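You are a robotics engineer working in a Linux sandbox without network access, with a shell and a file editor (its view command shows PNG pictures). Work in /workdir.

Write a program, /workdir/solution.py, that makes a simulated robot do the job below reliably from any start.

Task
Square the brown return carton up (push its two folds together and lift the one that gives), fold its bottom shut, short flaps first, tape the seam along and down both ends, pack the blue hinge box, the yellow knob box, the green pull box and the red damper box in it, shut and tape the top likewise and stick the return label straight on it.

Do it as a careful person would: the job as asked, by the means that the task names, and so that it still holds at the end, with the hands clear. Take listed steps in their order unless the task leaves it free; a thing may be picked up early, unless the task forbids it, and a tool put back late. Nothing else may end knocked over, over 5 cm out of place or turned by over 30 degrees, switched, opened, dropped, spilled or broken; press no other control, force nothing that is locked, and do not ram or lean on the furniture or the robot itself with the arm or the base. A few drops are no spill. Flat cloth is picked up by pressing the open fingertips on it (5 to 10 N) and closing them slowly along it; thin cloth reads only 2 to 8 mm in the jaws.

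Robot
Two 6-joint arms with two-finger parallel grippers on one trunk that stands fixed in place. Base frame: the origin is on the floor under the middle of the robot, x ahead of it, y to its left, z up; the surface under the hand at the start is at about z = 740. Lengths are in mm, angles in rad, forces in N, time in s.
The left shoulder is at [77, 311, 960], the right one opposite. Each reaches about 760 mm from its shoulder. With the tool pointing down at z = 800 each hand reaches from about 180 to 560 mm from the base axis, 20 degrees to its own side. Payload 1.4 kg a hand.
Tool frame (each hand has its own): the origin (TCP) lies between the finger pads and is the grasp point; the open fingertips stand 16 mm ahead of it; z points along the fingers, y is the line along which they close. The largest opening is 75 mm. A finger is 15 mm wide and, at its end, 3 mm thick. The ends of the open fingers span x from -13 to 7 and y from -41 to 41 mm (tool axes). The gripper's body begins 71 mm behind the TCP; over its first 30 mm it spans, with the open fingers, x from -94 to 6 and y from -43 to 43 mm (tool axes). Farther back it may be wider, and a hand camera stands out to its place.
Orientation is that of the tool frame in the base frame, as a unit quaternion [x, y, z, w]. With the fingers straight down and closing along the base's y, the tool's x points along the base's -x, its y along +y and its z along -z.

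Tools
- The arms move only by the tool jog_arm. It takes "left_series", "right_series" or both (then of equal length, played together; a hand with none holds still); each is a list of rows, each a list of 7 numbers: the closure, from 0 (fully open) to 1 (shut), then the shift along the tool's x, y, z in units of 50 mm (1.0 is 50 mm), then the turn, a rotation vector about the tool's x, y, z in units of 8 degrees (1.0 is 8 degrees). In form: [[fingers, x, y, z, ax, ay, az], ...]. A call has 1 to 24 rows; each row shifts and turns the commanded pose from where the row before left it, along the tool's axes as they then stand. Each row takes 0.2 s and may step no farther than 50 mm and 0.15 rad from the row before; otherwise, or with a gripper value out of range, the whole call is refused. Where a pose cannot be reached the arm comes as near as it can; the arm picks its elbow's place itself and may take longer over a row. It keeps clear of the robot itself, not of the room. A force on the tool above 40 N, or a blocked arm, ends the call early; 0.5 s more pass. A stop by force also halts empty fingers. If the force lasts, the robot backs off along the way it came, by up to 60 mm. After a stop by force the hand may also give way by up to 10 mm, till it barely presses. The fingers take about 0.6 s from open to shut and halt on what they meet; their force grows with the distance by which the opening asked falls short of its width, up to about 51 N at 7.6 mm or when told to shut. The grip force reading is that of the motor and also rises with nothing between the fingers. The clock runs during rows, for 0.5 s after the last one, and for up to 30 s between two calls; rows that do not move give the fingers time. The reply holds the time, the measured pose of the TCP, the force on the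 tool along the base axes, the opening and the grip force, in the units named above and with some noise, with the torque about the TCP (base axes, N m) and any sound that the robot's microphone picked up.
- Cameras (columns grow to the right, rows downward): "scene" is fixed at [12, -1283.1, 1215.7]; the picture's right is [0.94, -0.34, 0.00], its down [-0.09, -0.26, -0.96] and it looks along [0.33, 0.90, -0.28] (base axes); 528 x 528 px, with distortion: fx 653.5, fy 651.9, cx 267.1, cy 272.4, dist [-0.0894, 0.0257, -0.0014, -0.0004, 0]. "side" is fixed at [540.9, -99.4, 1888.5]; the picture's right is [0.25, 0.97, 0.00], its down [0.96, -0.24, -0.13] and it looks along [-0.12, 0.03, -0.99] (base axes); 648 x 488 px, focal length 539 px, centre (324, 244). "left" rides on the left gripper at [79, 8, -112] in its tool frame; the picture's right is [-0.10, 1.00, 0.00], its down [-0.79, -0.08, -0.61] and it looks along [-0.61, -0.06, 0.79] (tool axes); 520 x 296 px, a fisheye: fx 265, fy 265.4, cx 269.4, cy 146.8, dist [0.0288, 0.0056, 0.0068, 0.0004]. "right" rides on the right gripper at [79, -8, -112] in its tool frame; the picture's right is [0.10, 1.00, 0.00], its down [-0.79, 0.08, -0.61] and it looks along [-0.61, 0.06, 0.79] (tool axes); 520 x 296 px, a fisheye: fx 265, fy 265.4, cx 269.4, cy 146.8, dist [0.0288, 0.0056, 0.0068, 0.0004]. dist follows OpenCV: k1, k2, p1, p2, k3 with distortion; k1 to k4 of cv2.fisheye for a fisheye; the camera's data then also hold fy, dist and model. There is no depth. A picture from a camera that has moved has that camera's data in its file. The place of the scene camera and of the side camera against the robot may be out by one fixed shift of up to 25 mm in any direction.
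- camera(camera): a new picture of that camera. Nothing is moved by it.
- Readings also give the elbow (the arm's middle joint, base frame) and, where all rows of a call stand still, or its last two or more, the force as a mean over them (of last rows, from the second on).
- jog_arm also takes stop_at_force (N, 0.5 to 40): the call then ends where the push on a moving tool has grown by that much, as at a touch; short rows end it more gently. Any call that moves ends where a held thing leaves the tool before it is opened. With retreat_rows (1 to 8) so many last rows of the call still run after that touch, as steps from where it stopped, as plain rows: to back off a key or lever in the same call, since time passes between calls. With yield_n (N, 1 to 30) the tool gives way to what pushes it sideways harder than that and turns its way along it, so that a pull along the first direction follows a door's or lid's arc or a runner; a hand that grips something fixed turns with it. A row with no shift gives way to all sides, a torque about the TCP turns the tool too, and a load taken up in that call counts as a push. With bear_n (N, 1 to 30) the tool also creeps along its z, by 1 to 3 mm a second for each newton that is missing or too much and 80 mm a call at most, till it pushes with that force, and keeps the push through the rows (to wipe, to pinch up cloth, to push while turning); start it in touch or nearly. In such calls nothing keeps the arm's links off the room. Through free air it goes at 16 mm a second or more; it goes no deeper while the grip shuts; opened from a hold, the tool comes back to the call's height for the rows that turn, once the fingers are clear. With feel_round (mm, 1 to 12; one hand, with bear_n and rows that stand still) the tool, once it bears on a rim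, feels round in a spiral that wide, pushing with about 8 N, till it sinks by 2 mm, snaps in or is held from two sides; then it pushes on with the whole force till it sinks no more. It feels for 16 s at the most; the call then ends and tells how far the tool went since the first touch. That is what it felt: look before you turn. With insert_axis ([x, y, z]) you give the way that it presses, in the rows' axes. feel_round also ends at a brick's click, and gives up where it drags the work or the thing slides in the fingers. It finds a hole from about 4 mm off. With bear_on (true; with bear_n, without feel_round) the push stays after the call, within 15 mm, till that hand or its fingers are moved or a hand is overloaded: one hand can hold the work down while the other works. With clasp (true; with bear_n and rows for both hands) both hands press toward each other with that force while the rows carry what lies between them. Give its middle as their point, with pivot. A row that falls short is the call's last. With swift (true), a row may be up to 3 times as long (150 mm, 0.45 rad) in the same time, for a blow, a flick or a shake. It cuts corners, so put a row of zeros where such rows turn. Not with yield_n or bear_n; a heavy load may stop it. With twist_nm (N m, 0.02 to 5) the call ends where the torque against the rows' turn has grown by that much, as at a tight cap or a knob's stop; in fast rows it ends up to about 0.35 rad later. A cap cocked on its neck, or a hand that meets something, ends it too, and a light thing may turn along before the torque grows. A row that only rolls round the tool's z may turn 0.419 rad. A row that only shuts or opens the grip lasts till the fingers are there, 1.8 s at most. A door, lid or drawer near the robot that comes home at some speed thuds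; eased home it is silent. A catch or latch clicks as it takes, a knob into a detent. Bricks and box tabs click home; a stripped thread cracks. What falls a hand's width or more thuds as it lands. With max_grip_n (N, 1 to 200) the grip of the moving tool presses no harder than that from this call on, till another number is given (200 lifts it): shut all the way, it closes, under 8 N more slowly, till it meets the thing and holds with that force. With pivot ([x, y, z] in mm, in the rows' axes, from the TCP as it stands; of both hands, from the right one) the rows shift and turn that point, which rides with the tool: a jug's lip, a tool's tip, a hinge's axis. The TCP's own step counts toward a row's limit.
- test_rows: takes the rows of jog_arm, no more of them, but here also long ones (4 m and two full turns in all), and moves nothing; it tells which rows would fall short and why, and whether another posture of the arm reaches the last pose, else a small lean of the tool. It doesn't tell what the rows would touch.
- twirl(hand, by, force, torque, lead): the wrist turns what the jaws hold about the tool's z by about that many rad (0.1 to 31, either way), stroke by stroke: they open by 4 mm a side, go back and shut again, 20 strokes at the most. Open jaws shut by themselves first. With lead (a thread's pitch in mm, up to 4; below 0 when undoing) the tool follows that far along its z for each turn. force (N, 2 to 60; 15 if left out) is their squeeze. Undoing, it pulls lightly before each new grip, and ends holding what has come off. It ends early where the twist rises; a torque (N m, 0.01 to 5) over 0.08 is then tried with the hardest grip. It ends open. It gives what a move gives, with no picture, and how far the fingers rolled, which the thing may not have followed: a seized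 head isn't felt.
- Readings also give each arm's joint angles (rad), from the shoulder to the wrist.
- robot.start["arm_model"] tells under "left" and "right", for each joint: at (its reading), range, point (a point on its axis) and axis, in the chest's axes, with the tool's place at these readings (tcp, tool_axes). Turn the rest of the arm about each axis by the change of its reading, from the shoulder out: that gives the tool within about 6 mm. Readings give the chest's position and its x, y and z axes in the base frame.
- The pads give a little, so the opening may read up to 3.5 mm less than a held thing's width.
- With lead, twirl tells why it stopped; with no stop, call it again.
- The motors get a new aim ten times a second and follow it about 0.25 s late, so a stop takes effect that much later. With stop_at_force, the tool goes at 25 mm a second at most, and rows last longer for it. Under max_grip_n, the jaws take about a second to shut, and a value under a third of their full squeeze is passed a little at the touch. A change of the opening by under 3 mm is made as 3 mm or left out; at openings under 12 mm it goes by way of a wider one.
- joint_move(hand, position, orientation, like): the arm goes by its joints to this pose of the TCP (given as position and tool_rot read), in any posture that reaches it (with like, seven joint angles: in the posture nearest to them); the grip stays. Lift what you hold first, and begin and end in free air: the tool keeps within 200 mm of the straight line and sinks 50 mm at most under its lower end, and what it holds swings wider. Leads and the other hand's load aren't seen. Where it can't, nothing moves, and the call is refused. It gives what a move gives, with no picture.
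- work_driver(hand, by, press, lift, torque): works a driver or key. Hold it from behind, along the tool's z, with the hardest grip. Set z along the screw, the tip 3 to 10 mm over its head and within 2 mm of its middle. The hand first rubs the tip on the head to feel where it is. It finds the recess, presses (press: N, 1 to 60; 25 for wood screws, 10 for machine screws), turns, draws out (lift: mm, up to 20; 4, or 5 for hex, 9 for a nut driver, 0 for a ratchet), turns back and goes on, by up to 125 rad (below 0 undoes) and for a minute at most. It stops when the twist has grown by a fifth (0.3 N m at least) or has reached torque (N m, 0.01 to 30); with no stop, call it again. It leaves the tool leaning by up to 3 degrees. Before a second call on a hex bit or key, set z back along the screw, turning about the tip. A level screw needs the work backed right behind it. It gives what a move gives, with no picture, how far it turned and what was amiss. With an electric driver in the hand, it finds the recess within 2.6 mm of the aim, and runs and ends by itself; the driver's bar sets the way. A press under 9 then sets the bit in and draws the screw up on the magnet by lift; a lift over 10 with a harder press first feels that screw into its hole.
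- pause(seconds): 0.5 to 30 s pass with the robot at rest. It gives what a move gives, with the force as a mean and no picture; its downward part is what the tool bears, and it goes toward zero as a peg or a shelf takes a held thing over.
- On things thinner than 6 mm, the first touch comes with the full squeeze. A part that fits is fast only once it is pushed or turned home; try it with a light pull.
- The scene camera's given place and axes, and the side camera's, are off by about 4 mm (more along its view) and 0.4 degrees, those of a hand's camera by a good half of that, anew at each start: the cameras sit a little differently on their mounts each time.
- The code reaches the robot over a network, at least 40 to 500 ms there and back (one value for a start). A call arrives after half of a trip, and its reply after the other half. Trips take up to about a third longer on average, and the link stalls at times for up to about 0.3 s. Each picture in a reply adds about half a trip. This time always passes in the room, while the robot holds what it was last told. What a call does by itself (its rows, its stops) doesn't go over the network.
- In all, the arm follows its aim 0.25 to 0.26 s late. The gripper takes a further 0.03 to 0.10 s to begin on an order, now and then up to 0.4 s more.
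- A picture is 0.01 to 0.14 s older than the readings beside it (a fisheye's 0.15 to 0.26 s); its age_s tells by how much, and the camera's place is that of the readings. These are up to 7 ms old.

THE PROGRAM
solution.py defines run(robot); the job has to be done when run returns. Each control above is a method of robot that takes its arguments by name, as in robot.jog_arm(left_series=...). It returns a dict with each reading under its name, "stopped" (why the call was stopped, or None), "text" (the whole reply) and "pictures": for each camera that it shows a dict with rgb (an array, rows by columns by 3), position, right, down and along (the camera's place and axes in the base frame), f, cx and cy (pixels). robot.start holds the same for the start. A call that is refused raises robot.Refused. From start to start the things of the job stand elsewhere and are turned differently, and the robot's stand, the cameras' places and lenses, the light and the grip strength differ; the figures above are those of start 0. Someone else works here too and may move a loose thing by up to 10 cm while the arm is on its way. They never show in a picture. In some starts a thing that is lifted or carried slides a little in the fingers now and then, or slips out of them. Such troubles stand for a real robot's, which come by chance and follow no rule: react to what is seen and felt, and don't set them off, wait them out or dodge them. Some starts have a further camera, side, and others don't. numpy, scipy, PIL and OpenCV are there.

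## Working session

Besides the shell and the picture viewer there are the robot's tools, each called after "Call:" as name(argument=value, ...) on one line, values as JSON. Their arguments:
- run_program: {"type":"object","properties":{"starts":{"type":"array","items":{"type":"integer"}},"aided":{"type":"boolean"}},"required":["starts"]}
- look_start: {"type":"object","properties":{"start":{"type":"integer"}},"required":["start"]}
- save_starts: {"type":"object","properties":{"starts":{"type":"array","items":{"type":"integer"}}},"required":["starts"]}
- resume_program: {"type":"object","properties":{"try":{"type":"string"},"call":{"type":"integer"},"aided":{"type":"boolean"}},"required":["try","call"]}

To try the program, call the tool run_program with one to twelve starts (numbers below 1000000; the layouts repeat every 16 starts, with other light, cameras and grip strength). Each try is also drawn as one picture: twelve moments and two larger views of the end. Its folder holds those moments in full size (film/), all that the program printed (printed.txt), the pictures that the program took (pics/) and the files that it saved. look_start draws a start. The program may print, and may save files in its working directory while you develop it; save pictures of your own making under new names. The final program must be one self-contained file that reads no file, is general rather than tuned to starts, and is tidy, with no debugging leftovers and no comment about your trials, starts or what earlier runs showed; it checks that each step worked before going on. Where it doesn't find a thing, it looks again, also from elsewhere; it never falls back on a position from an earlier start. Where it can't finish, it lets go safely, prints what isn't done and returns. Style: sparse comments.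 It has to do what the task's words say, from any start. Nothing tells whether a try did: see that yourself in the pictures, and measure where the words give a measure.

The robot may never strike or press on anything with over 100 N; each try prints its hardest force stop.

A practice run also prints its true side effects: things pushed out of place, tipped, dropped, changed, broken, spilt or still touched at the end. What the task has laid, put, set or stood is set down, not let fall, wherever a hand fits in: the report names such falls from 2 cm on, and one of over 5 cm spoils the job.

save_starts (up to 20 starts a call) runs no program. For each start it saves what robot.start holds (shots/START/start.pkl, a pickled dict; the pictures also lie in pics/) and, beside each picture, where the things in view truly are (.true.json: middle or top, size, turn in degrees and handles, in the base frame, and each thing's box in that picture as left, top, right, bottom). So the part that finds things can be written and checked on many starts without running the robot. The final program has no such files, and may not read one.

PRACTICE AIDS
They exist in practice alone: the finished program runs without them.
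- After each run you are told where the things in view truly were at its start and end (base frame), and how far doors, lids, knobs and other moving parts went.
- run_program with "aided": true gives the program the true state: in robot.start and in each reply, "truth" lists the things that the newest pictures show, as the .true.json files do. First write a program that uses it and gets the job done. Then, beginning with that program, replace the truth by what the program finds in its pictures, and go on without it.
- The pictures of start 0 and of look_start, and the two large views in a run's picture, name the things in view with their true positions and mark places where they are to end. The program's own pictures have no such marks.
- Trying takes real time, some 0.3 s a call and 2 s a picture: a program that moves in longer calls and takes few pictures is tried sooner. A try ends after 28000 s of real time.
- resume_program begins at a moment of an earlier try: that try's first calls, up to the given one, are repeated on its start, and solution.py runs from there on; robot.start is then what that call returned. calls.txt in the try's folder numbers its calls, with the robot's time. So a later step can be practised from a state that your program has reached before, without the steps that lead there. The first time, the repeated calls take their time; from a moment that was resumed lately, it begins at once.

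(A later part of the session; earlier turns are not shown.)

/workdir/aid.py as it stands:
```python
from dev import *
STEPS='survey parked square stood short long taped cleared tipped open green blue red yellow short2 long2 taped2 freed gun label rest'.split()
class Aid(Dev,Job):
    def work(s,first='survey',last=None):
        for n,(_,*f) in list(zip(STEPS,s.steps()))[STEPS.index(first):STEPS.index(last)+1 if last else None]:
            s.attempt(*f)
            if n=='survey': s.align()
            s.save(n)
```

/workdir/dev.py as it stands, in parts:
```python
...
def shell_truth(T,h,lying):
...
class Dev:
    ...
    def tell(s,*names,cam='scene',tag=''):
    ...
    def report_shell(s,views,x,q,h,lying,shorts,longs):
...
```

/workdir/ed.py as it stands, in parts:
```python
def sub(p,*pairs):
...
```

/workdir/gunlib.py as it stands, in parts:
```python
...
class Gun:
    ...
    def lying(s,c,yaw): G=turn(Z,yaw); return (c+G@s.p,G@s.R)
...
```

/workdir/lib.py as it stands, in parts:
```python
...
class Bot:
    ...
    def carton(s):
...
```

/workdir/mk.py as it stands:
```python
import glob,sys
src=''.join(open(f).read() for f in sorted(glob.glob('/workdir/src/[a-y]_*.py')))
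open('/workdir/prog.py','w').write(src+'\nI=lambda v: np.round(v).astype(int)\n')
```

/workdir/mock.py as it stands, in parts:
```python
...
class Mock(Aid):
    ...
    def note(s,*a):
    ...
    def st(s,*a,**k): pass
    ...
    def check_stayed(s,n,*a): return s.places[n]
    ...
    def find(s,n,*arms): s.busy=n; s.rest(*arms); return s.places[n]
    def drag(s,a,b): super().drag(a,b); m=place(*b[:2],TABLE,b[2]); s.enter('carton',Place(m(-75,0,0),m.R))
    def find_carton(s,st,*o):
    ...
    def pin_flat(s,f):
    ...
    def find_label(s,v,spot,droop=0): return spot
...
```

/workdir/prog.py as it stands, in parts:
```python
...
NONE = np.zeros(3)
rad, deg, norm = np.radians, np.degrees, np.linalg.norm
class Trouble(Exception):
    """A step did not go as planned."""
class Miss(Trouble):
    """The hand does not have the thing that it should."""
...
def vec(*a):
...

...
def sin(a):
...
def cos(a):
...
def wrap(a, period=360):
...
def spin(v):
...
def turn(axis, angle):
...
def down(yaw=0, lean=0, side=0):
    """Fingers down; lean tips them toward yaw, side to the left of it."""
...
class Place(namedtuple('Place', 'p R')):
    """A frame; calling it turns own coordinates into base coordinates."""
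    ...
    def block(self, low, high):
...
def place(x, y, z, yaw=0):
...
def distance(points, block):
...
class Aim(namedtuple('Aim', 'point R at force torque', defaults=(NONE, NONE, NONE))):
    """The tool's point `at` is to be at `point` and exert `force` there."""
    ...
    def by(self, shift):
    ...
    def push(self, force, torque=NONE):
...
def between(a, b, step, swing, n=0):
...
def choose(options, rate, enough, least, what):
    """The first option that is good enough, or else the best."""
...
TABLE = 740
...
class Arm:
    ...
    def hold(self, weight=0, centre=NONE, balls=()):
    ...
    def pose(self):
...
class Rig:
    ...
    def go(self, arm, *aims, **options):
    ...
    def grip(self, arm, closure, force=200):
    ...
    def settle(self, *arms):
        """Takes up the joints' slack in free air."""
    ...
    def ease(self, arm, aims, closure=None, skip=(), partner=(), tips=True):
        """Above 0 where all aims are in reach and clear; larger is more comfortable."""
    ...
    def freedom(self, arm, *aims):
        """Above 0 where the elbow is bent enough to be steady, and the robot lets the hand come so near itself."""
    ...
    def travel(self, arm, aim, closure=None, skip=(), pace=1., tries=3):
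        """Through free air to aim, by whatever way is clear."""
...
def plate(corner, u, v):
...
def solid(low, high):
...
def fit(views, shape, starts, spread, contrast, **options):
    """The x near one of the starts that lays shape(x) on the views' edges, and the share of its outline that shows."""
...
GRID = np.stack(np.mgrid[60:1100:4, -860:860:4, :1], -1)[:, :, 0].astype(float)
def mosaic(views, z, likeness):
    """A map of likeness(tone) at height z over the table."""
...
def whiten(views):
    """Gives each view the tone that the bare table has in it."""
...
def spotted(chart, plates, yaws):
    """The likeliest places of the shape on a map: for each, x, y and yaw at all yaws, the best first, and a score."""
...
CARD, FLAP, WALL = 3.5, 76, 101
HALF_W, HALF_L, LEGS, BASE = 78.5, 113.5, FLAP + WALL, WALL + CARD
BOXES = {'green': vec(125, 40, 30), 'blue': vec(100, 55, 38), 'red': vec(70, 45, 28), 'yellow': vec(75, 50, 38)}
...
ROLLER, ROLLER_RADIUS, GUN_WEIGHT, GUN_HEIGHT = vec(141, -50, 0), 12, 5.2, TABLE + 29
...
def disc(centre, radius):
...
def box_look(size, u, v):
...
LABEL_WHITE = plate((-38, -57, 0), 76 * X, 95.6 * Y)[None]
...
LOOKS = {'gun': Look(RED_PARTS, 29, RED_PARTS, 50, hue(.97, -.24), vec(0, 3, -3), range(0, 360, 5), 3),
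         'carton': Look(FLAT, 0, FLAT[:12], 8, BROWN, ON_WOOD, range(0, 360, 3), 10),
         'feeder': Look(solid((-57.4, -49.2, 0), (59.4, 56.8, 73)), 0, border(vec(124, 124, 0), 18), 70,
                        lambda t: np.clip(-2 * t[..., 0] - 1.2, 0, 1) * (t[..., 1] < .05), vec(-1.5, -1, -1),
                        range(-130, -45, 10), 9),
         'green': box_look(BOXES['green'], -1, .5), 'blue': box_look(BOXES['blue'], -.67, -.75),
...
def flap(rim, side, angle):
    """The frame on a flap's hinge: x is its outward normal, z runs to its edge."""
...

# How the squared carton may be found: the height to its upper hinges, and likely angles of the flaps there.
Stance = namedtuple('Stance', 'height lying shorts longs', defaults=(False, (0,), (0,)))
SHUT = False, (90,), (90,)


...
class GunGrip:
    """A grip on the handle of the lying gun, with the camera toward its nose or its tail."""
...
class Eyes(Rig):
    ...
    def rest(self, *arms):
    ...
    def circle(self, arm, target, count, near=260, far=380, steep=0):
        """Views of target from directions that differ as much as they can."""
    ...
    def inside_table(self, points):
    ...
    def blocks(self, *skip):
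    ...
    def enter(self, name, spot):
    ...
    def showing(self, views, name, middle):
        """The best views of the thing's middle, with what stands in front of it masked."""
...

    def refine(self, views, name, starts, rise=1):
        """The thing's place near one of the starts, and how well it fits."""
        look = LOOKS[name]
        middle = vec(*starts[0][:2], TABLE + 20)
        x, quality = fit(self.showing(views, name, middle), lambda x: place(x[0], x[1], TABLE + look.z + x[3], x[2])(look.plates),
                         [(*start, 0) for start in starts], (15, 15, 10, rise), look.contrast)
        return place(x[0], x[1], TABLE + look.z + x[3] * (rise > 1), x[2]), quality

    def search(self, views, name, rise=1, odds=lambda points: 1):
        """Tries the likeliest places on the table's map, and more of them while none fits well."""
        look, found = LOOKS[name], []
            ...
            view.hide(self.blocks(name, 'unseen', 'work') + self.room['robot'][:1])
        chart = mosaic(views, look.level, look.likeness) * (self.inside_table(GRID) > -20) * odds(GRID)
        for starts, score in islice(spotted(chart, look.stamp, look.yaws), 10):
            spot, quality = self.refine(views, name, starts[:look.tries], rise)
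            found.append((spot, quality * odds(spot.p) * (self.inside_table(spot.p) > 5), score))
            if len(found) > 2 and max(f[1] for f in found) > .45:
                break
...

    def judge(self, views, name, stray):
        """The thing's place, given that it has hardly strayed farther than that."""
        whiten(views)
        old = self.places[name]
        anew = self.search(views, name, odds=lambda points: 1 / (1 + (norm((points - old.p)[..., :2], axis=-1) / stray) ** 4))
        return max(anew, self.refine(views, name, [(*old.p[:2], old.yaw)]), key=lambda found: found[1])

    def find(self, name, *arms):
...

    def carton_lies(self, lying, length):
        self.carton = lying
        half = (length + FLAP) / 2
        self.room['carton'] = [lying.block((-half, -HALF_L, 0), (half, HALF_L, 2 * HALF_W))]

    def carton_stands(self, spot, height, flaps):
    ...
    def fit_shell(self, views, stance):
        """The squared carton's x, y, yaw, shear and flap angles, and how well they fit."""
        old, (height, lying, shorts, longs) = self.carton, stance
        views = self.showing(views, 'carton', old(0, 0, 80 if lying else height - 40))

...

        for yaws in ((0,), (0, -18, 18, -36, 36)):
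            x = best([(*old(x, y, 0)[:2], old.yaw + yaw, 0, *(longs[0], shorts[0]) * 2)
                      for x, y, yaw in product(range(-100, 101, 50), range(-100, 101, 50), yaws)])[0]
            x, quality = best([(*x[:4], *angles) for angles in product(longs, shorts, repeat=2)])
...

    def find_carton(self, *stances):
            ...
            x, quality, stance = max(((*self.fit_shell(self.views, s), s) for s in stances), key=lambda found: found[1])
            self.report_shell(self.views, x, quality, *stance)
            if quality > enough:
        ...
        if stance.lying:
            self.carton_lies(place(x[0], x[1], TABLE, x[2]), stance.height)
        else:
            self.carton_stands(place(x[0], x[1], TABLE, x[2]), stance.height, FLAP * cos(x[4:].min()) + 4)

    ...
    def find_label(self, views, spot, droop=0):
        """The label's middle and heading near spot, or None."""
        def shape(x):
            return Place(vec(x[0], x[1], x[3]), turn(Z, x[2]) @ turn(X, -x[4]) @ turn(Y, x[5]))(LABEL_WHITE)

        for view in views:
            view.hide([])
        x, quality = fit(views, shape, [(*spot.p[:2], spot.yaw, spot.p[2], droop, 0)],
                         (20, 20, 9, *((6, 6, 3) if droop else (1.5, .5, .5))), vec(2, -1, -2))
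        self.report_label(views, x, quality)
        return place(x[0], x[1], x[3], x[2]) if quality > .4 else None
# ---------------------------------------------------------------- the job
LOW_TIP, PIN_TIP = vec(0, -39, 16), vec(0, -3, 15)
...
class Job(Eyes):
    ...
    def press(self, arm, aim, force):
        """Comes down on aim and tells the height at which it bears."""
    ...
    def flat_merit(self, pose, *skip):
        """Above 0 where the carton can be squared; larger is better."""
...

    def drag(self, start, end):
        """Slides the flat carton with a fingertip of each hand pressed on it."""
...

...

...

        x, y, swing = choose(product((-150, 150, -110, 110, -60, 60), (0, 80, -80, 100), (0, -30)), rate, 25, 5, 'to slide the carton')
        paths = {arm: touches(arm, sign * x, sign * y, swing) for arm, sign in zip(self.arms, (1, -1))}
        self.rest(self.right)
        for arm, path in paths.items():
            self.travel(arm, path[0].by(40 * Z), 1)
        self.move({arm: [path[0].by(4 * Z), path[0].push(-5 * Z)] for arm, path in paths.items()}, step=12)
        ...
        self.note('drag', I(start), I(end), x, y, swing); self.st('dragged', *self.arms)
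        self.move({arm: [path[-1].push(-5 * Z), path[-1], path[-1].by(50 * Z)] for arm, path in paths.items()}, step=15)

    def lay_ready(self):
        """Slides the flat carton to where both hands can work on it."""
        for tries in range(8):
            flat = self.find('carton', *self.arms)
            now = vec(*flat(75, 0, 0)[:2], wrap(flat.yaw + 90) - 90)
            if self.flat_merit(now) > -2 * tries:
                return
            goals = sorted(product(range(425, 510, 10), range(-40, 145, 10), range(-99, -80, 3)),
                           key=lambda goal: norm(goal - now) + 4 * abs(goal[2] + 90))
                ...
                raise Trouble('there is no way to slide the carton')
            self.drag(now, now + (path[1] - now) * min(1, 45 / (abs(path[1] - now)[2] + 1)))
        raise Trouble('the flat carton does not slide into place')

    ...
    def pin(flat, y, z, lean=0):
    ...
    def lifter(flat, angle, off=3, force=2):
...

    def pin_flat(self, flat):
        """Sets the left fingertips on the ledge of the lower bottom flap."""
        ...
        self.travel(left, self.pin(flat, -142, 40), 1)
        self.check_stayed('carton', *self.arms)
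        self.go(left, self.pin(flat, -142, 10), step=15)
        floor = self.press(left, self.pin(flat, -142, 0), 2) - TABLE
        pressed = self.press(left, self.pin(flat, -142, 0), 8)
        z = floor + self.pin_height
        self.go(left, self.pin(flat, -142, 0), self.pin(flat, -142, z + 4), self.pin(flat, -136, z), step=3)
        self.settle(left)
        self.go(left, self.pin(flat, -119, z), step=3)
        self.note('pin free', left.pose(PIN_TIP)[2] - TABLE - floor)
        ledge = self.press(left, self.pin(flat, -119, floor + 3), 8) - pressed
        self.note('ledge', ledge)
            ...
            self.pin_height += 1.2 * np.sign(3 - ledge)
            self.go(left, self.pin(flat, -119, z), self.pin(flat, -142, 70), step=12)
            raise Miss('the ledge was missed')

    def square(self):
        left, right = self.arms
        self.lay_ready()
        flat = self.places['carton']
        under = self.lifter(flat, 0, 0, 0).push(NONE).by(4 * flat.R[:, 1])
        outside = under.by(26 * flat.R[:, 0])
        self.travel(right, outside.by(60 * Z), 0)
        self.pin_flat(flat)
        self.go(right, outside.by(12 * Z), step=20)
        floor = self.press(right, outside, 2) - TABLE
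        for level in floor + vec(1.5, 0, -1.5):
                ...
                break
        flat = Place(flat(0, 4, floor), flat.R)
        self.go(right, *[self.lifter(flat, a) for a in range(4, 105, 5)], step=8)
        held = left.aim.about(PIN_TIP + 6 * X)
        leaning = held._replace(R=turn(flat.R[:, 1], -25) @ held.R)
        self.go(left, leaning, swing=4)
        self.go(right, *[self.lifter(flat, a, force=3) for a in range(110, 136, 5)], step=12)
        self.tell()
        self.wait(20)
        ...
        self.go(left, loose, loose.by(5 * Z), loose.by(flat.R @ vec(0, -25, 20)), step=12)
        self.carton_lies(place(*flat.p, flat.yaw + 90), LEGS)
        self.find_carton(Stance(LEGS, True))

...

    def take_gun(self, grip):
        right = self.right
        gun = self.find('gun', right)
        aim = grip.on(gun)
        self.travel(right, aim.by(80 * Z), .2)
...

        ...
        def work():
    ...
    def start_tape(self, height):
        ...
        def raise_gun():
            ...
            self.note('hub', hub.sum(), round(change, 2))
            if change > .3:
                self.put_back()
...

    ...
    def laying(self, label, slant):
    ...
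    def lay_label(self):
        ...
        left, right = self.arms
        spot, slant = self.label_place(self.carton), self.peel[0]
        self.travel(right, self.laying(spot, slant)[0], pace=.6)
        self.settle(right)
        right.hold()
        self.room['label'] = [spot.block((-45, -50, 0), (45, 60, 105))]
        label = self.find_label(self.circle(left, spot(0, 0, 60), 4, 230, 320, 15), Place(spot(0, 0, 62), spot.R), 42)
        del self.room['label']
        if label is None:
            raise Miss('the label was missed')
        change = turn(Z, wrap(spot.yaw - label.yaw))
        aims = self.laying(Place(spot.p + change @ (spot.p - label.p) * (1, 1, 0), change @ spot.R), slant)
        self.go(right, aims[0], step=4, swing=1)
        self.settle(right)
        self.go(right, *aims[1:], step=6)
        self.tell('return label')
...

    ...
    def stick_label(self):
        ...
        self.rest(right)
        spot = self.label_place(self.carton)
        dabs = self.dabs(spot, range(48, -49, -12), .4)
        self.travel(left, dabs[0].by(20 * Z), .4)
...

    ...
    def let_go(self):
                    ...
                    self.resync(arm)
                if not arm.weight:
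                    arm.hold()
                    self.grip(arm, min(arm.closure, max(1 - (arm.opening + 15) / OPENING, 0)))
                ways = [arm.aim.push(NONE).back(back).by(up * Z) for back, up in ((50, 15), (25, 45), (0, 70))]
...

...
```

```bash
cd /workdir; cp -r src src_107; cat ed.py; cat > t27.py <<'E'
from ed import sub
sub('e_things',
"""# How the squared carton may be found: the height to its upper hinges, and likely angles of the flaps there.
Stance = namedtuple('Stance', 'height lying shorts longs', defaults=(False, (0,), (0,)))
SHUT = False, (90,), (90,)
""",
"""# How the opened carton may be found: the height to its upper hinges, likely angles of the flaps there, likely shears.
Stance = namedtuple('Stance', 'height lying shorts longs shears', defaults=(False, (0,), (0,), (0,)))
SHUT = False, (90,), (90,)
SPRUNG = Stance(LEGS, True, shears=(0, -20, -38, -54, -68, -80))
""")
sub('g_eyes',
"""    def refine(self, views, name, starts, rise=1):
        \"\"\"The thing's place near one of the starts, and how well it fits.\"\"\"
        look = LOOKS[name]
        middle = vec(*starts[0][:2], TABLE + 20)
        x, quality = fit(self.showing(views, name, middle), lambda x: place(x[0], x[1], TABLE + look.z + x[3], x[2])(look.plates),
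                         [(*start, 0) for start in starts], (15, 15, 10, rise), look.contrast)
        return place(x[0], x[1], TABLE + look.z + x[3] * (rise > 1), x[2]), quality

    def search(self, views, name, rise=1, odds=lambda points: 1):
""",
"""    def refine(self, views, name, starts, rise=1, side=1):
        \"\"\"The thing's place near one of the starts, and how well it fits; side -1 is for its mirror image.\"\"\"
        look = LOOKS[name]

        def spot(x, lift=1):
            return Place(vec(x[0], x[1], TABLE + look.z + lift * x[3]), turn(Z, x[2]) * (1, side, 1))

        x, quality = fit(self.showing(views, name, vec(*starts[0][:2], TABLE + 20)), lambda x: spot(x)(look.plates),
                         [(*start, 0) for start in starts], (15, 15, 10, rise), look.contrast)
        return spot(x, rise > 1), quality

    def search(self, views, name, rise=1, odds=lambda points: 1, side=1):
""",
"""        chart = mosaic(views, look.level, look.likeness) * (self.inside_table(GRID) > -20) * odds(GRID)
        for starts, score in islice(spotted(chart, look.stamp, look.yaws), 10):
            spot, quality = self.refine(views, name, starts[:look.tries], rise)
            found.append((spot, quality * odds(spot.p) * (self.inside_table(spot.p) > 5), score))
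""",
"""        overhang = 150 if name == 'gun' else 20
        chart = mosaic(views, look.level, look.likeness) * (self.inside_table(GRID) > -overhang) * odds(GRID)
        for starts, score in islice(spotted(chart, look.stamp * (1, side, 1), look.yaws), 10):
            spot, quality = self.refine(views, name, starts[:look.tries], rise, side)
            found.append((spot, quality * odds(spot.p) * (self.inside_table(spot.p) > 8 - overhang / 7), score))
""",
"""        \"\"\"The thing's place, given that it has hardly strayed farther than that.\"\"\"
        whiten(views)
        old = self.places[name]
        anew = self.search(views, name, odds=lambda points: 1 / (1 + (norm((points - old.p)[..., :2], axis=-1) / stray) ** 4))
        return max(anew, self.refine(views, name, [(*old.p[:2], old.yaw)]), key=lambda found: found[1])
""",
"""        \"\"\"The thing's place, given that it has hardly strayed farther than that. A gun may lie upside down.\"\"\"
        def odds(points):
            return 1 / (1 + (norm((points - old.p)[..., :2], axis=-1) / stray) ** 4)

        whiten(views)
        old = self.places[name]
        found = [self.search(views, name, odds=odds), self.refine(views, name, [(*old.p[:2], old.yaw)])]
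        if name == 'gun' and max(quality for _, quality in found) < .62:
            found.append(self.search(views, name, odds=odds, side=-1))
        return max(found, key=lambda option: option[1])
""",
"""    def carton_lies(self, lying, length):
        self.carton = lying
        half = (length + FLAP) / 2
        self.room['carton'] = [lying.block((-half, -HALF_L, 0), (half, HALF_L, 2 * HALF_W))]
""",
"""    def carton_lies(self, lying, length, shear=0):
        self.carton = lying
        x, y = (length + FLAP) / 2, HALF_L + HALF_W * abs(sin(shear))
        self.room['carton'] = [lying.block((-x, -y, 0), (x, y, 2 * HALF_W * cos(shear)))]
""",
"""        old, (height, lying, shorts, longs) = self.carton, stance
""","""        old, (height, lying, shorts, longs, shears) = self.carton, stance
""",
"""old.yaw + yaw, 0, *(longs[0], shorts[0]) * 2)
                      for x, y, yaw in product(range(-100, 101, 50), range(-100, 101, 50), yaws)])[0]""",
"""old.yaw + yaw, shear, *(longs[0], shorts[0]) * 2)
                      for x, y, yaw, shear in product(range(-100, 101, 50), range(-100, 101, 50), yaws, shears)])[0]""",
"""            self.carton_lies(place(x[0], x[1], TABLE, x[2]), stance.height)
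""","""            self.carton_lies(place(x[0], x[1], TABLE, x[2]), stance.height, x[3])
""",
"self.report_shell(self.views, x, quality, *stance)","self.report_shell(self.views, x, quality, *stance[:4])",
"""        \"\"\"The label's middle and heading near spot, or None.\"\"\"
        def shape(x):
            return Place(vec(x[0], x[1], x[3]), turn(Z, x[2]) @ turn(X, -x[4]) @ turn(Y, x[5]))(LABEL_WHITE)
""","""        \"\"\"The label's place near spot, or None.\"\"\"
        def label(x):
            return Place(vec(x[0], x[1], x[3]), turn(Z, x[2]) @ turn(X, -x[4]) @ turn(Y, x[5]))
""",
"fit(views, shape, [(*spot.p[:2], spot.yaw, spot.p[2], droop, 0)],","fit(views, lambda x: label(x)(LABEL_WHITE), [(*spot.p[:2], spot.yaw + yaw, spot.p[2], droop, 0) for yaw in (0, -15, 15)],",
"        return place(x[0], x[1], x[3], x[2]) if quality > .4 else None","        return label(x) if quality > .4 else None")
sub('k_label',
"""        self.travel(right, self.laying(spot, slant)[0], pace=.6)
        self.settle(right)
        right.hold()
        self.room['label'] = [spot.block((-45, -50, 0), (45, 60, 105))]
        label = self.find_label(self.circle(left, spot(0, 0, 60), 4, 230, 320, 15), Place(spot(0, 0, 62), spot.R), 42)
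        del self.room['label']
        if label is None:
            raise Miss('the label was missed')
        change = turn(Z, wrap(spot.yaw - label.yaw))
        aims = self.laying(Place(spot.p + change @ (spot.p - label.p) * (1, 1, 0), change @ spot.R), slant)
        self.go(right, aims[0], step=4, swing=1)
        self.settle(right)
""",
"""        aims = self.laying(spot, slant)
        self.travel(right, aims[0], pace=.6)
        self.settle(right)
        right.hold()
        for _ in range(3):
            self.room['label'] = [spot.block((-45, -50, 0), (45, 60, 105))]
            label = self.find_label(self.circle(left, spot(0, 0, 60), 4, 230, 320, 15), Place(spot(0, 0, 62), spot.R), 42)
            del self.room['label']
            if label is None:
                raise Miss('the label was missed')
            skew = np.cross(label.R[:, 0], spot.R[:, 0])
            shift = (spot.p - aims[0].point - spin(skew) @ (label.p - aims[0].point)) * (1, 1, 0)
            aims = [aim._replace(point=aim.point + shift, R=spin(skew) @ aim.R) for aim in aims]
            self.go(right, aims[0], step=4, swing=1)
            self.settle(right)
            if norm(skew) < sin(4):
                break
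""",
"spot, slant = self.label_place(self.carton), self.peel[0]\n        aims = self.laying(spot, slant)","spot = self.label_place(self.carton)\n        aims = self.laying(spot, self.peel[0])")
sub('h_job',
"    def drag(self, start, end):","    def drag(self, start, end, gape):",
"""        x, y, swing = choose(product((-150, 150, -110, 110, -60, 60), (0, 80, -80, 100), (0, -30)), rate, 25, 5, 'to slide the carton')
""","""        spreads = [x for x in (-150, 150, -110, 110, -60, 60) if abs(x) <= max(60, 15 + 150 * cos(gape))]
        x, y, swing = choose(product(spreads, (0, 80, -80, 100), (0, -30)), rate, 25, 5, 'to slide the carton')
""",
"            self.travel(arm, path[0].by(40 * Z), 1)","            self.travel(arm, path[0].by((40 + 150 * sin(gape)) * Z), 1)",
"""path[-1].by(50 * Z)] for arm, path in paths.items()}, step=15)

    def lay_ready(self):
        \"\"\"Slides the flat carton to where both hands can work on it.\"\"\"
        for tries in range(8):
            flat = self.find('carton', *self.arms)
""","""path[-1].by((50 + gape) * Z)] for arm, path in paths.items()}, step=15)
        self.carton = place(*end[:2], TABLE, end[2] + 90)
        self.enter('carton', place(*self.carton(0, 75, 0), end[2]))

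    def find_flat(self):
        \"\"\"The unsquared carton's place, and by what angle it gapes if it has been lifted before.\"\"\"
        if not self.stance:
            return self.find('carton', *self.arms), 0
        self.find_carton(SPRUNG)
        return place(*self.carton(0, -75 * sin(self.shear), 0), self.carton.yaw - 90), 90 + self.shear

    def lay_ready(self):
        \"\"\"Slides the flat carton to where both hands can work on it.\"\"\"
        for tries in range(8):
            flat, gape = self.find_flat()
""",
"""            if self.flat_merit(now) > -2 * tries:
                return
""","""            if self.flat_merit(now) > -2 * tries:
                return flat, gape
""",
"(abs(path[1] - now)[2] + 1)))","(abs(path[1] - now)[2] + 1)), gape)",
"""    def pin_flat(self, flat):""","""    def pin_flat(self, flat, gape):""",
"""        self.check_stayed('carton', *self.arms)
""","""        if not gape:
            self.check_stayed('carton', *self.arms)
""",
"        z = floor + self.pin_height\n","        y, z = (-113, floor + 10) if gape > 14 else (-119, floor + self.pin_height)\n",
"self.go(left, self.pin(flat, -119, z), step=3)","self.go(left, self.pin(flat, y, z), step=3)",
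"self.press(left, self.pin(flat, -119, floor + 3), 8)","self.press(left, self.pin(flat, y, floor + 3), 8)",
"self.go(left, self.pin(flat, -119, z), self.pin(flat, -142, 70), step=12)","self.go(left, self.pin(flat, y, z), self.pin(flat, -142, 70), step=12)",
"""    def square(self):
        left, right = self.arms
        self.lay_ready()
        flat = self.places['carton']
        under = self.lifter(flat, 0, 0, 0).push(NONE).by(4 * flat.R[:, 1])
        outside = under.by(26 * flat.R[:, 0])
        self.travel(right, outside.by(60 * Z), 0)
        self.pin_flat(flat)
        self.go(right, outside.by(12 * Z), step=20)
""","""    def get_under(self, flat, gape):
        \"\"\"Pins the carton and slides a right finger under its right fold; tells where the carton then lies.\"\"\"
        right = self.right
        under = (self.lifter(flat, gape, 15) if gape > 14 else self.lifter(flat, 0, 0)).push(NONE).by(4 * flat.R[:, 1])
        outside = under.by((45 if gape > 14 else 26) * flat.R[:, 0])
        self.travel(right, outside.by(60 * Z), 0)
        self.pin_flat(flat, gape)
        self.go(right, outside.by(12 * Z), step=20)
        if gape > 14:
            self.go(right, outside, under, step=8)
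            return flat
""",
"""        flat = Place(flat(0, 4, floor), flat.R)
        self.go(right, *[self.lifter(flat, a) for a in range(4, 105, 5)], step=8)
""","""        return Place(flat(0, 4, floor), flat.R)

    def lift_wall(self, flat, angles, force):
        \"\"\"Goes a stretch at a time, and stops if the pinning fingertips have dropped off their flap.\"\"\"
        left, right = self.arms
        pinned = left.pose(PIN_TIP)[2]
        for i in range(0, len(angles), 4):
            self.go(right, *[self.lifter(flat, a, force=force) for a in angles[i:i + 4]], step=8)
            self.note('pin', angles[i], round(left.pose(PIN_TIP)[2] - pinned, 1))
            if left.pose(PIN_TIP)[2] < pinned - 1.8:
                self.go(right, right.aim.push(NONE).by(45 * flat.R[:, 0]), step=12)
                raise Trouble('the fingertips slipped off the flap')

    def square(self):
        left, right = self.arms
        flat, gape = self.lay_ready()
        flat = self.get_under(flat, gape)
        self.stance = SPRUNG
        self.carton_lies(place(*flat.p, flat.yaw + 90), LEGS)
        self.lift_wall(flat, np.arange(max(gape - 5, 4), 105, 5), 2)
""",
"        self.go(right, *[self.lifter(flat, a, force=3) for a in range(110, 136, 5)], step=12)\n","        self.lift_wall(flat, range(110, 136, 5), 3)\n",
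"""        self.carton_lies(place(*flat.p, flat.yaw + 90), LEGS)
        self.find_carton(Stance(LEGS, True))""","        self.find_carton(Stance(LEGS, True))")
sub('i_tape',
"""    def take_gun(self, grip):
        right = self.right
        gun = self.find('gun', right)
""","""    def overturn_gun(self, gun):
        \"\"\"Lets the upturned gun swing loosely from its tail and lays it down on its other side.\"\"\"
        right = self.right

        def arc(spot, to_nose, low, high):
            return [Aim(spot(153 - 283 * cos(a) + a / 3, -17, 283 * sin(a) + 22 * cos(a) - 29 + 28 * (a == 90)),
                        down(spot.yaw + 180 * to_nose, np.interp(a, (0, 82), (low, high)))) for a in (0, *range(2, 83, 8), 90)]

        def way(to_nose, first, last, least):
            leans = (least, least + 35)[::1 if to_nose else -1]
            return arc(gun, to_nose, first, leans[0]), arc(self.gun_park, not to_nose, last, leans[1])[::-1]

        def rate(option):
            up, back = way(*option)
            across = between(up[-1], back[0], 30, 10)
            hanging = np.array([aim.point - z * Z for aim in across for z in (90, 170, 250)])
            return min(self.ease(right, up + across + back, .2, ['gun'], tips=False), self.freedom(right, up[0], back[-1]) + 10,
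                       *[distance(hanging, block).min() - 50 for block in self.blocks('gun')])

        up, back = way(*choose(product((True, False), range(0, 51, 10), (0, 15), (10, 20, 30)), rate, 10, -5, 'to turn the gun over'))
        self.travel(right, up[0].by(80 * Z), .2)
        self.go(right, up[0], step=15)
        self.settle(right)
        self.grip(right, 1, 15)
        self.st('tail', right); self.tell('red tape gun')
        if abs(right.opening - 22) > 5:
            raise Miss('the gun was missed')
        del self.room['gun']
        right.hold(GUN_WEIGHT - .5)
        self.put_back = partial(self.lay_gun, GunGrip(-130, 0, False), self.gun_park)
        self.go(right, *up[1:], step=12)
        self.st('up', right); self.tell('red tape gun')
        self.go(right, back[0], step=10, swing=3)
        self.st('across', right); self.tell('red tape gun')
        self.go(right, *back[1:], step=10)
        self.st('back', right); self.tell('red tape gun')
        right.hold()
        self.grip(right, .2)
        self.go(right, back[-1].by(80 * Z), step=25)
        self.enter('gun', self.gun_park)

    def take_gun(self, grip):
        right = self.right
        gun = self.find('gun', right)
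        if np.linalg.det(gun.R) < 0:
            self.overturn_gun(gun)
            raise Miss('the gun lay upside down')
""",
"if change > .3:","if change > .2:")
sub('m_work',
"""                if not arm.weight:
                    arm.hold()
""","""                if not arm.weight or arm.opening < 3:
                    arm.hold()
""")
E
python3 t27.py; python3 mk.py; cat mm; cat mock.py | head -70
```

```text
def sub(p,*pairs):
    p='/workdir/'+(p if '.' in p else f'src/{p}.py'); s=open(p).read()
    for a,b in zip(pairs[::2],pairs[1::2]):
        if s.count(a)!=1: print('!!! FAILED',p,a[:70],s.count(a)); continue
        s=s.replace(a,b)
    open(p,'w').write(s)
#!/bin/bash
# mm first last layouts...
export OMP_NUM_THREADS=1 OPENBLAS_NUM_THREADS=1; a=$1; b=$2; shift 2; cd /workdir
echo $@ | tr ' ' '\n' | xargs -P2 -I{} sh -c "timeout 280 python3 mock.py $a $b {} > v/m{} 2>&1"; for l in $@; do cat v/m$l; done | sed 's/  */ /g; s/\[ /[/g'
"""Kinematic stand-in: runs the job on believed places, reports reach and collision trouble."""
from aid import *
import inspect,t7
class Mock(Aid):
    t=0; verbose=1
    def __init__(s,lay):
        r=t7.R(); r.start=pickle.load(open('shots/0/start.pkl','rb')); super().__init__(r); s.bad=[]
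        fs=[f for f in sorted(glob.glob('runs/*/ck_survey.pkl')) if int(f.split('start')[1].split('/')[0])%16==lay]; f=f'v/ck{lay}.pkl'
        if not fs and not os.path.exists(f):
            arms,V,T,s0=pickle.load(open(f'runs/077_start{lay+16}/survey.pkl','rb'))
            for v in V: v.past_arms=v.free
            s.arms=s.left,s.right=arms; s.room['unseen']=[]; s.take_stock(V); pickle.dump({k:v for k,v in s.__dict__.items() if k!='robot'},open(f,'wb'))
        s.__dict__.update(pickle.load(open(fs[-1] if fs else f,'rb'))); s.T={}
    def note(s,*a):
        if s.verbose>1 or a[0] in os.environ.get('N','').split(','): print('  ',*a)
    def st(s,*a,**k): pass
    tell=save=dump=look=st
    def check_stayed(s,n,*a): return s.places[n]
    def hub(s): return np.ones(3,bool)
    def take_gun(s,g): s.right.opening=22; return super().take_gun(g)
    def call(s,c,**a): s.t+=a.get('seconds',.3); return {}
    def flag(s,m):
        fr=[f for f in inspect.stack() if f.function not in ('flag','play','move','go','follow','grip','settle','roll','press','travel','route','rest')][0]
        m=f'{fr.function}:{fr.lineno} {m}'
        if m not in s.bad[-3:]: s.bad.append(m); s.verbose and print('  ',m)
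    def play(s,paths,**o):
        n=max(map(len,paths.values())); s.t+=.2*n+.8*(n//24+1); worst={}
        for i in range(n):
            for arm,p in paths.items():
                a=arm.aim=p[min(i,len(p)-1)]; arm.aim_q=q=arm.joints(a); arm.told_q=q-arm.error(q); arm.told=Place(*arm.chain(arm.told_q,True)[:2]); arm.sent=arm.told
            for arm in paths:
                q=arm.aim_q; names=[k for k,b in s.room.items() for _ in b]+['shoulder','other']; g=s.gaps(arm,q); g[FINGER_ENDS]+=8
                if len(arm.balls): g[-len(arm.balls):,names.index('table')]+=40
                vals={'reach':(arm.leeway(q)-1,I(deg(q)))}
                for k in set(names)-{'carton','work',*([s.busy] if hasattr(s,'busy') else [])}: c=g[:,[n_==k for n_ in names]]; vals[k]=(c.min()-{'robot':4,'other':15}.get(k,0),c.min(1).argmin())
                for k,v in vals.items():
                    if v[0]<worst.get((arm.name,k),(-.5,))[0]: worst[arm.name,k]=v
        if worst: s.flag(' '.join(f'{a[0]}/{k} {v[0]:.0f} {v[1]}' for (a,k),v in worst.items()))
    def route(s,arm,goal,skip):
        names=[k for k,b in s.room.items() if k not in skip for _ in b]+['shoulder','other']
        g=s.gaps(arm,np.array([arm.q,goal]),skip=skip)
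        for e in (0,1):
            for j,k in enumerate(names):
                if g[e,:,j].min()<0: s.flag(f'travel {arm.name} {("starts","ends")[e]} in {k} {g[e,:,j].min():.0f} ball {g[e,:,j].argmin()}')
        return super().route(arm,goal,skip)
    def find(s,n,*arms): s.busy=n; s.rest(*arms); return s.places[n]
    def drag(s,a,b): super().drag(a,b); m=place(*b[:2],TABLE,b[2]); s.enter('carton',Place(m(-75,0,0),m.R))
    def find_carton(s,st,*o):
        s.rest(*s.arms); s.shear=0; s.stance=st; s.longs,s.shorts=vec(*[st.longs[0]]*2),vec(*[st.shorts[0]]*2); s.views=[]
        s.carton_lies(s.carton,st.height) if st.lying else s.carton_stands(s.carton,st.height,FLAP*cos(min(st.longs[0],st.shorts[0]))+4)
    def tape_shown(s,h): return 1
    box_inside=lambda s,*a: True
    def attempt(s,f,d=None): f()
    def pin_flat(s,f):
        with suppress(Miss): super().pin_flat(f)
    def find_label(s,v,spot,droop=0): return spot
    def pinch_flap(s,*a):
        r=super().pinch_flap(*a); r[0].opening=3; return r
    def take_box(s,n,*a): s.left.opening=BOXES[n][1]; return super().take_box(n,*a)
    def rake(s,n,b):
        super().rake(n,b); s.enter(n,Place(s.left.aim.point*(1,1,0)+b.p*Z-40*unit((b.p-s.left.base)*(1,1,0)),b.R))
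if __name__=='__main__':
    for lay in map(int,sys.argv[3:]):
        print('layout',lay); m=Mock(lay); m.verbose=int(os.environ.get('V',1))
        try: m.work(sys.argv[1],sys.argv[2])
        except Trouble as e: print('   TROUBLE',e,[f.name for f in traceback.extract_tb(sys.exc_info()[2])][2:5])
```

```bash
cd /workdir; cat > t27.py <<'E'
from ed import sub
sub('i_tape',"def arc(spot, to_nose, low, high):","def arc(spot, to_nose, low, high, drag):","cos(a) + a / 3, -17","cos(a) + drag * a, -17",
"arc(gun, to_nose, first, leans[0]), arc(self.gun_park, not to_nose, last, leans[1])[::-1]","arc(gun, to_nose, first, leans[0], -.3), arc(self.gun_park, not to_nose, last, leans[1], .3)[::-1]")
sub('mock.py',"def drag(s,a,b): super().drag(a,b); m=place(*b[:2],TABLE,b[2]); s.enter('carton',Place(m(-75,0,0),m.R))","lift_wall=lambda s,f,A,force: s.go(s.right,*[s.lifter(f,a,force=force) for a in A],step=8)",
"""    def pin_flat(s,f):
        with suppress(Miss): super().pin_flat(f)""","""    def pin_flat(s,*f):
        with suppress(Miss): super().pin_flat(*f)""")
E
python3 t27.py; python3 mk.py; cat > t27.py <<'E'
from t10 import *
for n in ('0411','0426','0455','0492','0507','0574','0589'):
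    d=pickle.load(open(f'runs/107_start62/views_{n}_gun.pkl','rb')); b=fromdump(d); t=time.time()
    spot,q=b.judge(d['views'],'gun',220 if n in ('0411','0492','0574') else 300); print(n,I(spot.p),round(spot.yaw),np.linalg.det(spot.R).round(),round(q,2),b.err('gun',spot),round(time.time()-t,1))
for n in ('0319','0287','0261'):
    d=pickle.load(open(f'runs/107_start71/views_{n}_lying.pkl','rb')); b=fromdump(d); t=time.time()
    x,q=b.fit_shell(d['views'],SPRUNG); print(n,I(x),I(x-shell_truth(b.T,LEGS,True)),round(q,2),round(time.time()-t,1))
for n in ('0340','0390','0606','0638','0660'):
    d=pickle.load(open(f'runs/107_start71/views_{n}_carton.pkl','rb')); b=fromdump(d); t=time.time(); p=b.places['carton']; b.carton=place(*p(75,0,0),p.yaw+90)
    x,q=b.fit_shell(d['views'],SPRUNG); print(n,I(x),I(x-shell_truth(b.T,LEGS,True)),round(q,2),round(time.time()-t,1))
E
python3 t27.py
```

```text
0411 [ 364 -488  769] 110 1.0 0.17 [-33  90 -27] 3.8
0426 [ 400 -583  769] 137 -1.0 0.31 [ 4 -5  0] 5.3
0455 [ 403 -582  769] 136 -1.0 0.35 [ 6 -4 -2] 3.8
0492 [ 398 -581  769] 137 -1.0 0.22 [ 1 -4  0] 3.8
0507 [ 403 -590  769] 140 -1.0 0.32 [  7 -12   3] 4.5
0574 [ 402 -585  769] 137 -1.0 0.22 [ 6 -8 -1] 3.9
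0589 [ 382 -584  769] 140 -1.0 0.31 [-14  -6   2] 4.2
0319 [520 175 -20 -48   1   1   1   1] [ 0  1  0 -1  1  1  1  1] 0.59 10.3
0287 [521 177 -19 -49  -1   3   2   0] [ 0  2  0 -1 -1  3  2  0] 0.54 46.3
0261 [521 177 -19 -48  -2   3   4   0] [ 0  3  0 -1 -2  3  4  0] 0.54 34.6
0340 [489  87 -21 -54  -1  -3  -1   1] [-30 -73  -2   8  -1  -3  -1   1] 0.27 23.3
0390 [522 229 -87 -76  10   6 -15  -4] [  9  83 -68  -4  10   6 -15  -4] 0.35 19.7
0606 [467 352 -40 -26  -1   0 -10  -2] [-12 328 -36  51  -1   0 -10  -2] 0.31 24.0
0638 [584  22  -1 -82   0  -3  -4  -1] [104  -3   3  -6   0  -3  -4  -1] 0.3 55.9
0660 [480  27  -3 -82   0   3   3   0] [ 1  2  0 -6  0  3  3  0] 0.56 23.3
```

```bash
cd /workdir; cat > t27.py <<'E'
from t10 import *
from sv import overlay,grid
ims=[]
for n in ('0426','0455'):
    d=pickle.load(open(f'runs/107_start62/views_{n}_gun.pkl','rb')); b=fromdump(d)
    t=b.T['red tape gun']; spot=Place(t['centre'],turn(Z,t['yaw'])*(1,-1,1))
    for v in b.showing(d['views'],'gun',spot.p)[:6]: ims.append(overlay(v,spot(RED_PARTS),(200,130),2)[::-1,::-1])
grid(ims,3,1)
E
python3 t27.py
```

```text
(no output)
```

View /workdir/v/a.png

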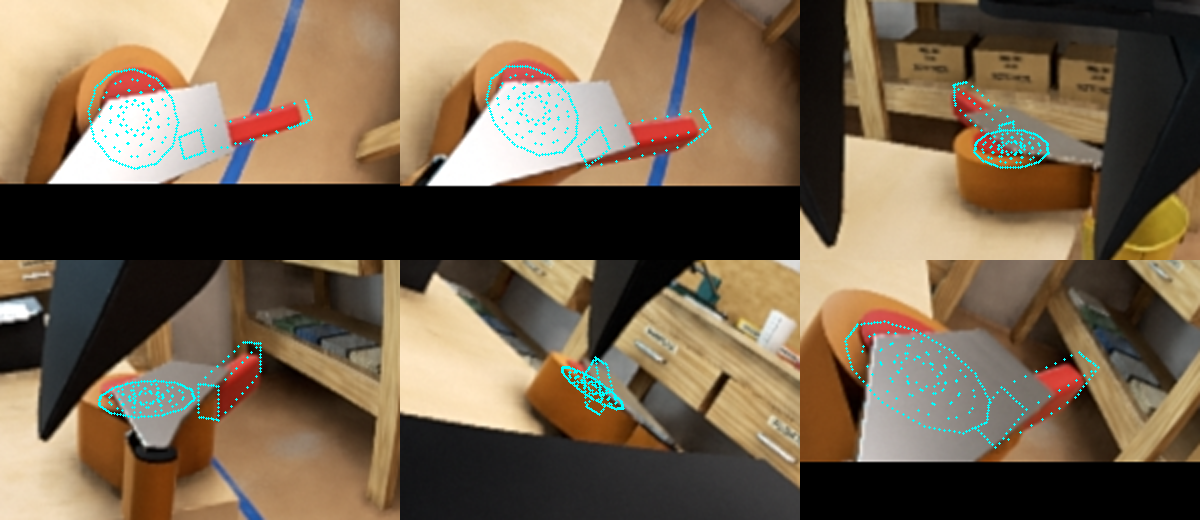

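```bash
cd /workdir; cat > t27.py <<'E'
from ed import sub
sub('e_things',"""def disc(centre, radius):
    strip = plate((-radius * cos(15), -radius * sin(15), 0), 2 * radius * cos(15) * X, 2 * radius * sin(15) * Y)
    return np.array([place(*centre, yaw)(strip) for yaw in range(0, 180, 30)])
""","""def disc(centre, radius, thickness=0):
    half = vec(radius * cos(15), radius * sin(15), thickness / 2)
    strip = solid(-half, half)[[0, 2, 3, 5] if thickness else [2]]
    return np.vstack([place(*centre, yaw)(strip) for yaw in range(0, 180, 30)])
""",
"""'yellow': box_look(BOXES['yellow'], .03, 1.1)}
""","""'yellow': box_look(BOXES['yellow'], .03, 1.1)}
UPTURNED = LOOKS['gun']._replace(plates=np.vstack([solid((-150, -26.7, -24), (-72, -8.4, 6)), disc((37, 9, -5), 54, 48)]),
                                 level=35, contrast=vec(0, 4, 0), tries=5)
""")
sub('g_eyes',"side -1 is for its mirror image.\"\"\"\n        look = LOOKS[name]\n","side -1 is for the upturned gun.\"\"\"\n        look = LOOKS[name] if side > 0 else UPTURNED\n",
"        look, found = LOOKS[name], []\n","        look, found = LOOKS[name] if side > 0 else UPTURNED, []\n")
E
python3 t27.py; python3 mk.py; cat > t27.py <<'E'
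from t10 import *
for n in ('0411','0426','0455','0492','0507','0574','0589'):
    d=pickle.load(open(f'runs/107_start62/views_{n}_gun.pkl','rb')); b=fromdump(d); t=time.time()
    spot,q=b.judge(d['views'],'gun',220 if n in ('0411','0492','0574') else 300); print(n,I(spot.p),round(spot.yaw),np.linalg.det(spot.R).round(),round(q,2),b.err('gun',spot),round(time.time()-t,1))
for f in sorted(glob.glob('runs/107_start6[0-7]/views_*_gun.pkl'))[::4]:
    d=pickle.load(open(f,'rb')); b=fromdump(d); whiten(d['views'])
    print(f[5:],[(round(q,2),b.err('gun',s)) for s,q in (b.search(d['views'],'gun',side=k) for k in (1,-1))])
E
python3 t27.py
```

```text
0411 [ 398 -577  769] 137 -1.0 0.26 [ 1  1 -1] 5.8
0426 [ 400 -578  769] 136 -1.0 0.38 [ 4  0 -1] 9.9
0455 [ 397 -577  769] 138 -1.0 0.41 [1 1 0] 5.1
0492 [ 399 -579  769] 137 -1.0 0.24 [ 2 -2  0] 6.5
0507 [ 398 -577  769] 137 -1.0 0.36 [1 1 0] 9.2
0574 [ 399 -578  769] 137 -1.0 0.27 [ 2  0 -1] 6.9
0589 [ 401 -577  769] 136 -1.0 0.3 [ 4  1 -2] 8.7
107_start60/views_0125_gun.pkl [(np.float64(0.77), array([-2,  0,  0])), (np.float64(0.45), array([-3,  4, 20]))]
107_start61/views_0126_gun.pkl [(np.float64(0.73), array([-1,  2,  1])), (np.float64(0.41), array([-1,  7, 20]))]
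107_start62/views_0125_gun.pkl [(np.float64(0.77), array([-1,  2,  0])), (np.float64(0.41), array([-1,  8, 17]))]
107_start62/views_0455_gun.pkl [(np.float64(0.35), array([-48,   3,  -3])), (np.float64(0.47), array([1, 1, 0]))]
107_start62/views_0574_gun.pkl [(np.float64(0.22), array([-57,  19,  -6])), (np.float64(0.4), array([ 2,  0, -1]))]
107_start63/views_0361_gun.pkl [(np.float64(0.83), array([-3,  1,  0])), (np.float64(0.43), array([ 6,  3, 17]))]
107_start64/views_0513_gun.pkl [(np.float64(0.88), array([-3,  0,  0])), (np.float64(0.43), array([-37,  -6,   0]))]
107_start65/views_0361_gun.pkl [(np.float64(0.85), array([ 1,  1, -1])), (np.float64(0.41), array([ 8,  3, 19]))]
107_start66/views_0362_gun.pkl [(np.float64(0.85), array([-1, -1,  0])), (np.float64(0.55), array([-30, 221, 178]))]
107_start66/views_1265_gun.pkl [(np.float64(0.8), array([ 1, -1,  0])), (np.float64(0.5), array([ 8,  1, 17]))]
107_start66/views_1530_gun.pkl [(np.float64(0.83), array([-1,  0,  0])), (np.float64(0.41), array([-23, -30,   3]))]
107_start67/views_1115_gun.pkl [(np.float64(0.85), array([1, 0, 0])), (np.float64(0.4), array([ 8,  4, 17]))]
```

```bash
cd /workdir; cat > t27.py <<'E'
from t10 import *
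H=solid((-150, -26.7, -24), (-72, -8.4, 6)); D=disc((37, 9, -5), 54, 48); B=plate((81,40,-29),vec(70,-83,0),48*Z)[None]
sets=[f'runs/107_start62/views_{n}_gun.pkl' for n in ('0411','0426','0455','0492','0507','0574','0589')]
ds=[pickle.load(open(f,'rb')) for f in sets]; neg=pickle.load(open('runs/107_start66/views_0362_gun.pkl','rb'))
U=prog.UPTURNED
def half(a0,a1,z0=-29,z1=19,r=54):
    A=np.linspace(a0,a1,7); P=np.array([(37+r*cos(a),9+r*sin(a),z0) for a in A])
    return np.array([plate(p,q-p,(z1-z0)*Z) for p,q in zip(P,P[1:])])
for name,pl,c in (('HD',[H,D],(0,4,0)),('HDB',[H,D,B],(0,4,0)),('HDB2.5',[H,D,B],(0,2.5,0)),('H',[H],(0,3,-3)),('H2',[solid((-150, -26.7, -28), (-72, -8.4, 2))],(0,3,-3)),('H2DB',[solid((-150, -26.7, -28), (-72, -8.4, 2)),disc((37, 9, -5), 53, 48),B],(0,3,0))):
    prog.UPTURNED=U._replace(plates=np.vstack(pl),contrast=vec(*c)); o=[]
    for d in ds:
        b=fromdump(d); whiten(d['views']); s,q=b.refine(d['views'],'gun',[(398,-577,137)],side=-1); o.append(f'{q:.2f}{b.err("gun",s)}')
    b=fromdump(neg); whiten(neg['views']); t=b.T['red tape gun']; s,q=b.refine(neg['views'],'gun',[(t['centre'][0]-30,t['centre'][1]+221,t['yaw']+178)],side=-1)
    print(name,*o,'neg',round(q,2))
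E
python3 t27.py | sed 's/  */ /g; s/\[ /[/g'
```

```text
HD 0.37[1 1 -1] 0.43[4 0 -1] 0.46[1 1 0] 0.36[2 -2 0] 0.41[1 1 0] 0.41[4 -1 0] 0.33[4 1 -2] neg 0.55
HDB 0.36[1 1 0] 0.41[-1 1 0] 0.46[0 1 1] 0.34[2 -1 0] 0.39[1 1 0] 0.38[5 -2 -1] 0.31[-10 3 2] neg 0.54
HDB2.5 0.27[1 1 0] 0.32[-4 2 1] 0.34[0 1 1] 0.24[2 -1 0] 0.29[-2 2 1] 0.27[4 -2 0] 0.23[-10 3 2] neg 0.44
H 0.58[-3 14 -4] 0.59[-4 3 0] 0.52[-6 10 -1] 0.45[-6 7 0] 0.64[-3 6 0] 0.52[0 -3 2] 0.44[2 26 -10] neg 0.72
H2 0.61[-1 9 -2] 0.61[-1 1 0] 0.51[2 4 0] 0.47[-1 4 -1] 0.64[1 4 0] 0.53[5 -3 0] 0.44[7 26 -11] neg 0.69
H2DB 0.34[3 -1 0] 0.35[1 1 0] 0.39[-1 2 1] 0.26[-7 3 1] 0.34[1 1 0] 0.31[2 0 0] 0.29[6 0 0] neg 0.46
```

```bash
cd /workdir; cat > t27.py <<'E'
from ed import sub
sub('g_eyes',"""        if name == 'gun' and max(quality for _, quality in found) < .62:
            found.append(self.search(views, name, odds=odds, side=-1))
""","""        if name == 'gun' and max(quality for _, quality in found) < .5:
            spot, quality = self.search(views, name, odds=odds, side=-1)
            found.append((spot, 1.3 * quality))  # its side plate hides part of the outline
""")
E
python3 t27.py; python3 mk.py; cat > t27.py <<'E'
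from mock import *
for lay,p,yaw in ((14,(397,-577),137),(14,(450,-420),100),(3,(430,-450),60),(5,(380,-450),-100),(8,(400,-380),180),(1,(420,-480),20)):
    m=Mock(lay); m.work('parked','long'); m.verbose=1; m.rest(m.left)
    g=Place(vec(*p,GUN_HEIGHT),turn(Z,yaw)*(1,-1,1)); m.enter('gun',g); m.right.opening=22; m.busy='gun'; t=time.time()
    print(lay,p,yaw,'park',I(m.gun_park.p),m.gun_park.yaw,'feeder',I(m.places['feeder'].p))
    try: m.overturn_gun(g)
    except Trouble as e: print('  ',e)
    print('  ',round(time.time()-t,1))
E
python3 t27.py
```

```text
14 (397, -577) 137 park [ 350 -400  769] -80.0 feeder [ 699 -432  740]
   0.2
14 (450, -420) 100 park [ 350 -400  769] -80.0 feeder [ 699 -432  740]
   no room or reach to turn the gun over
   0.2
3 (430, -450) 60 park [ 350 -360  769] -70.0 feeder [ 591 -301  740]
   no room or reach to turn the gun over
   0.2
5 (380, -450) -100 park [ 300 -260  769] -80.0 feeder [ 435 -399  740]
   no room or reach to turn the gun over
   0.3
8 (400, -380) 180 park [ 320 -400  769] -80.0 feeder [ 501 -449  740]
   no room or reach to turn the gun over
   0.3
1 (420, -480) 20 park [ 360 -400  769] -80.0 feeder [ 597 -381  740]
   no room or reach to turn the gun over
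   0.2
```

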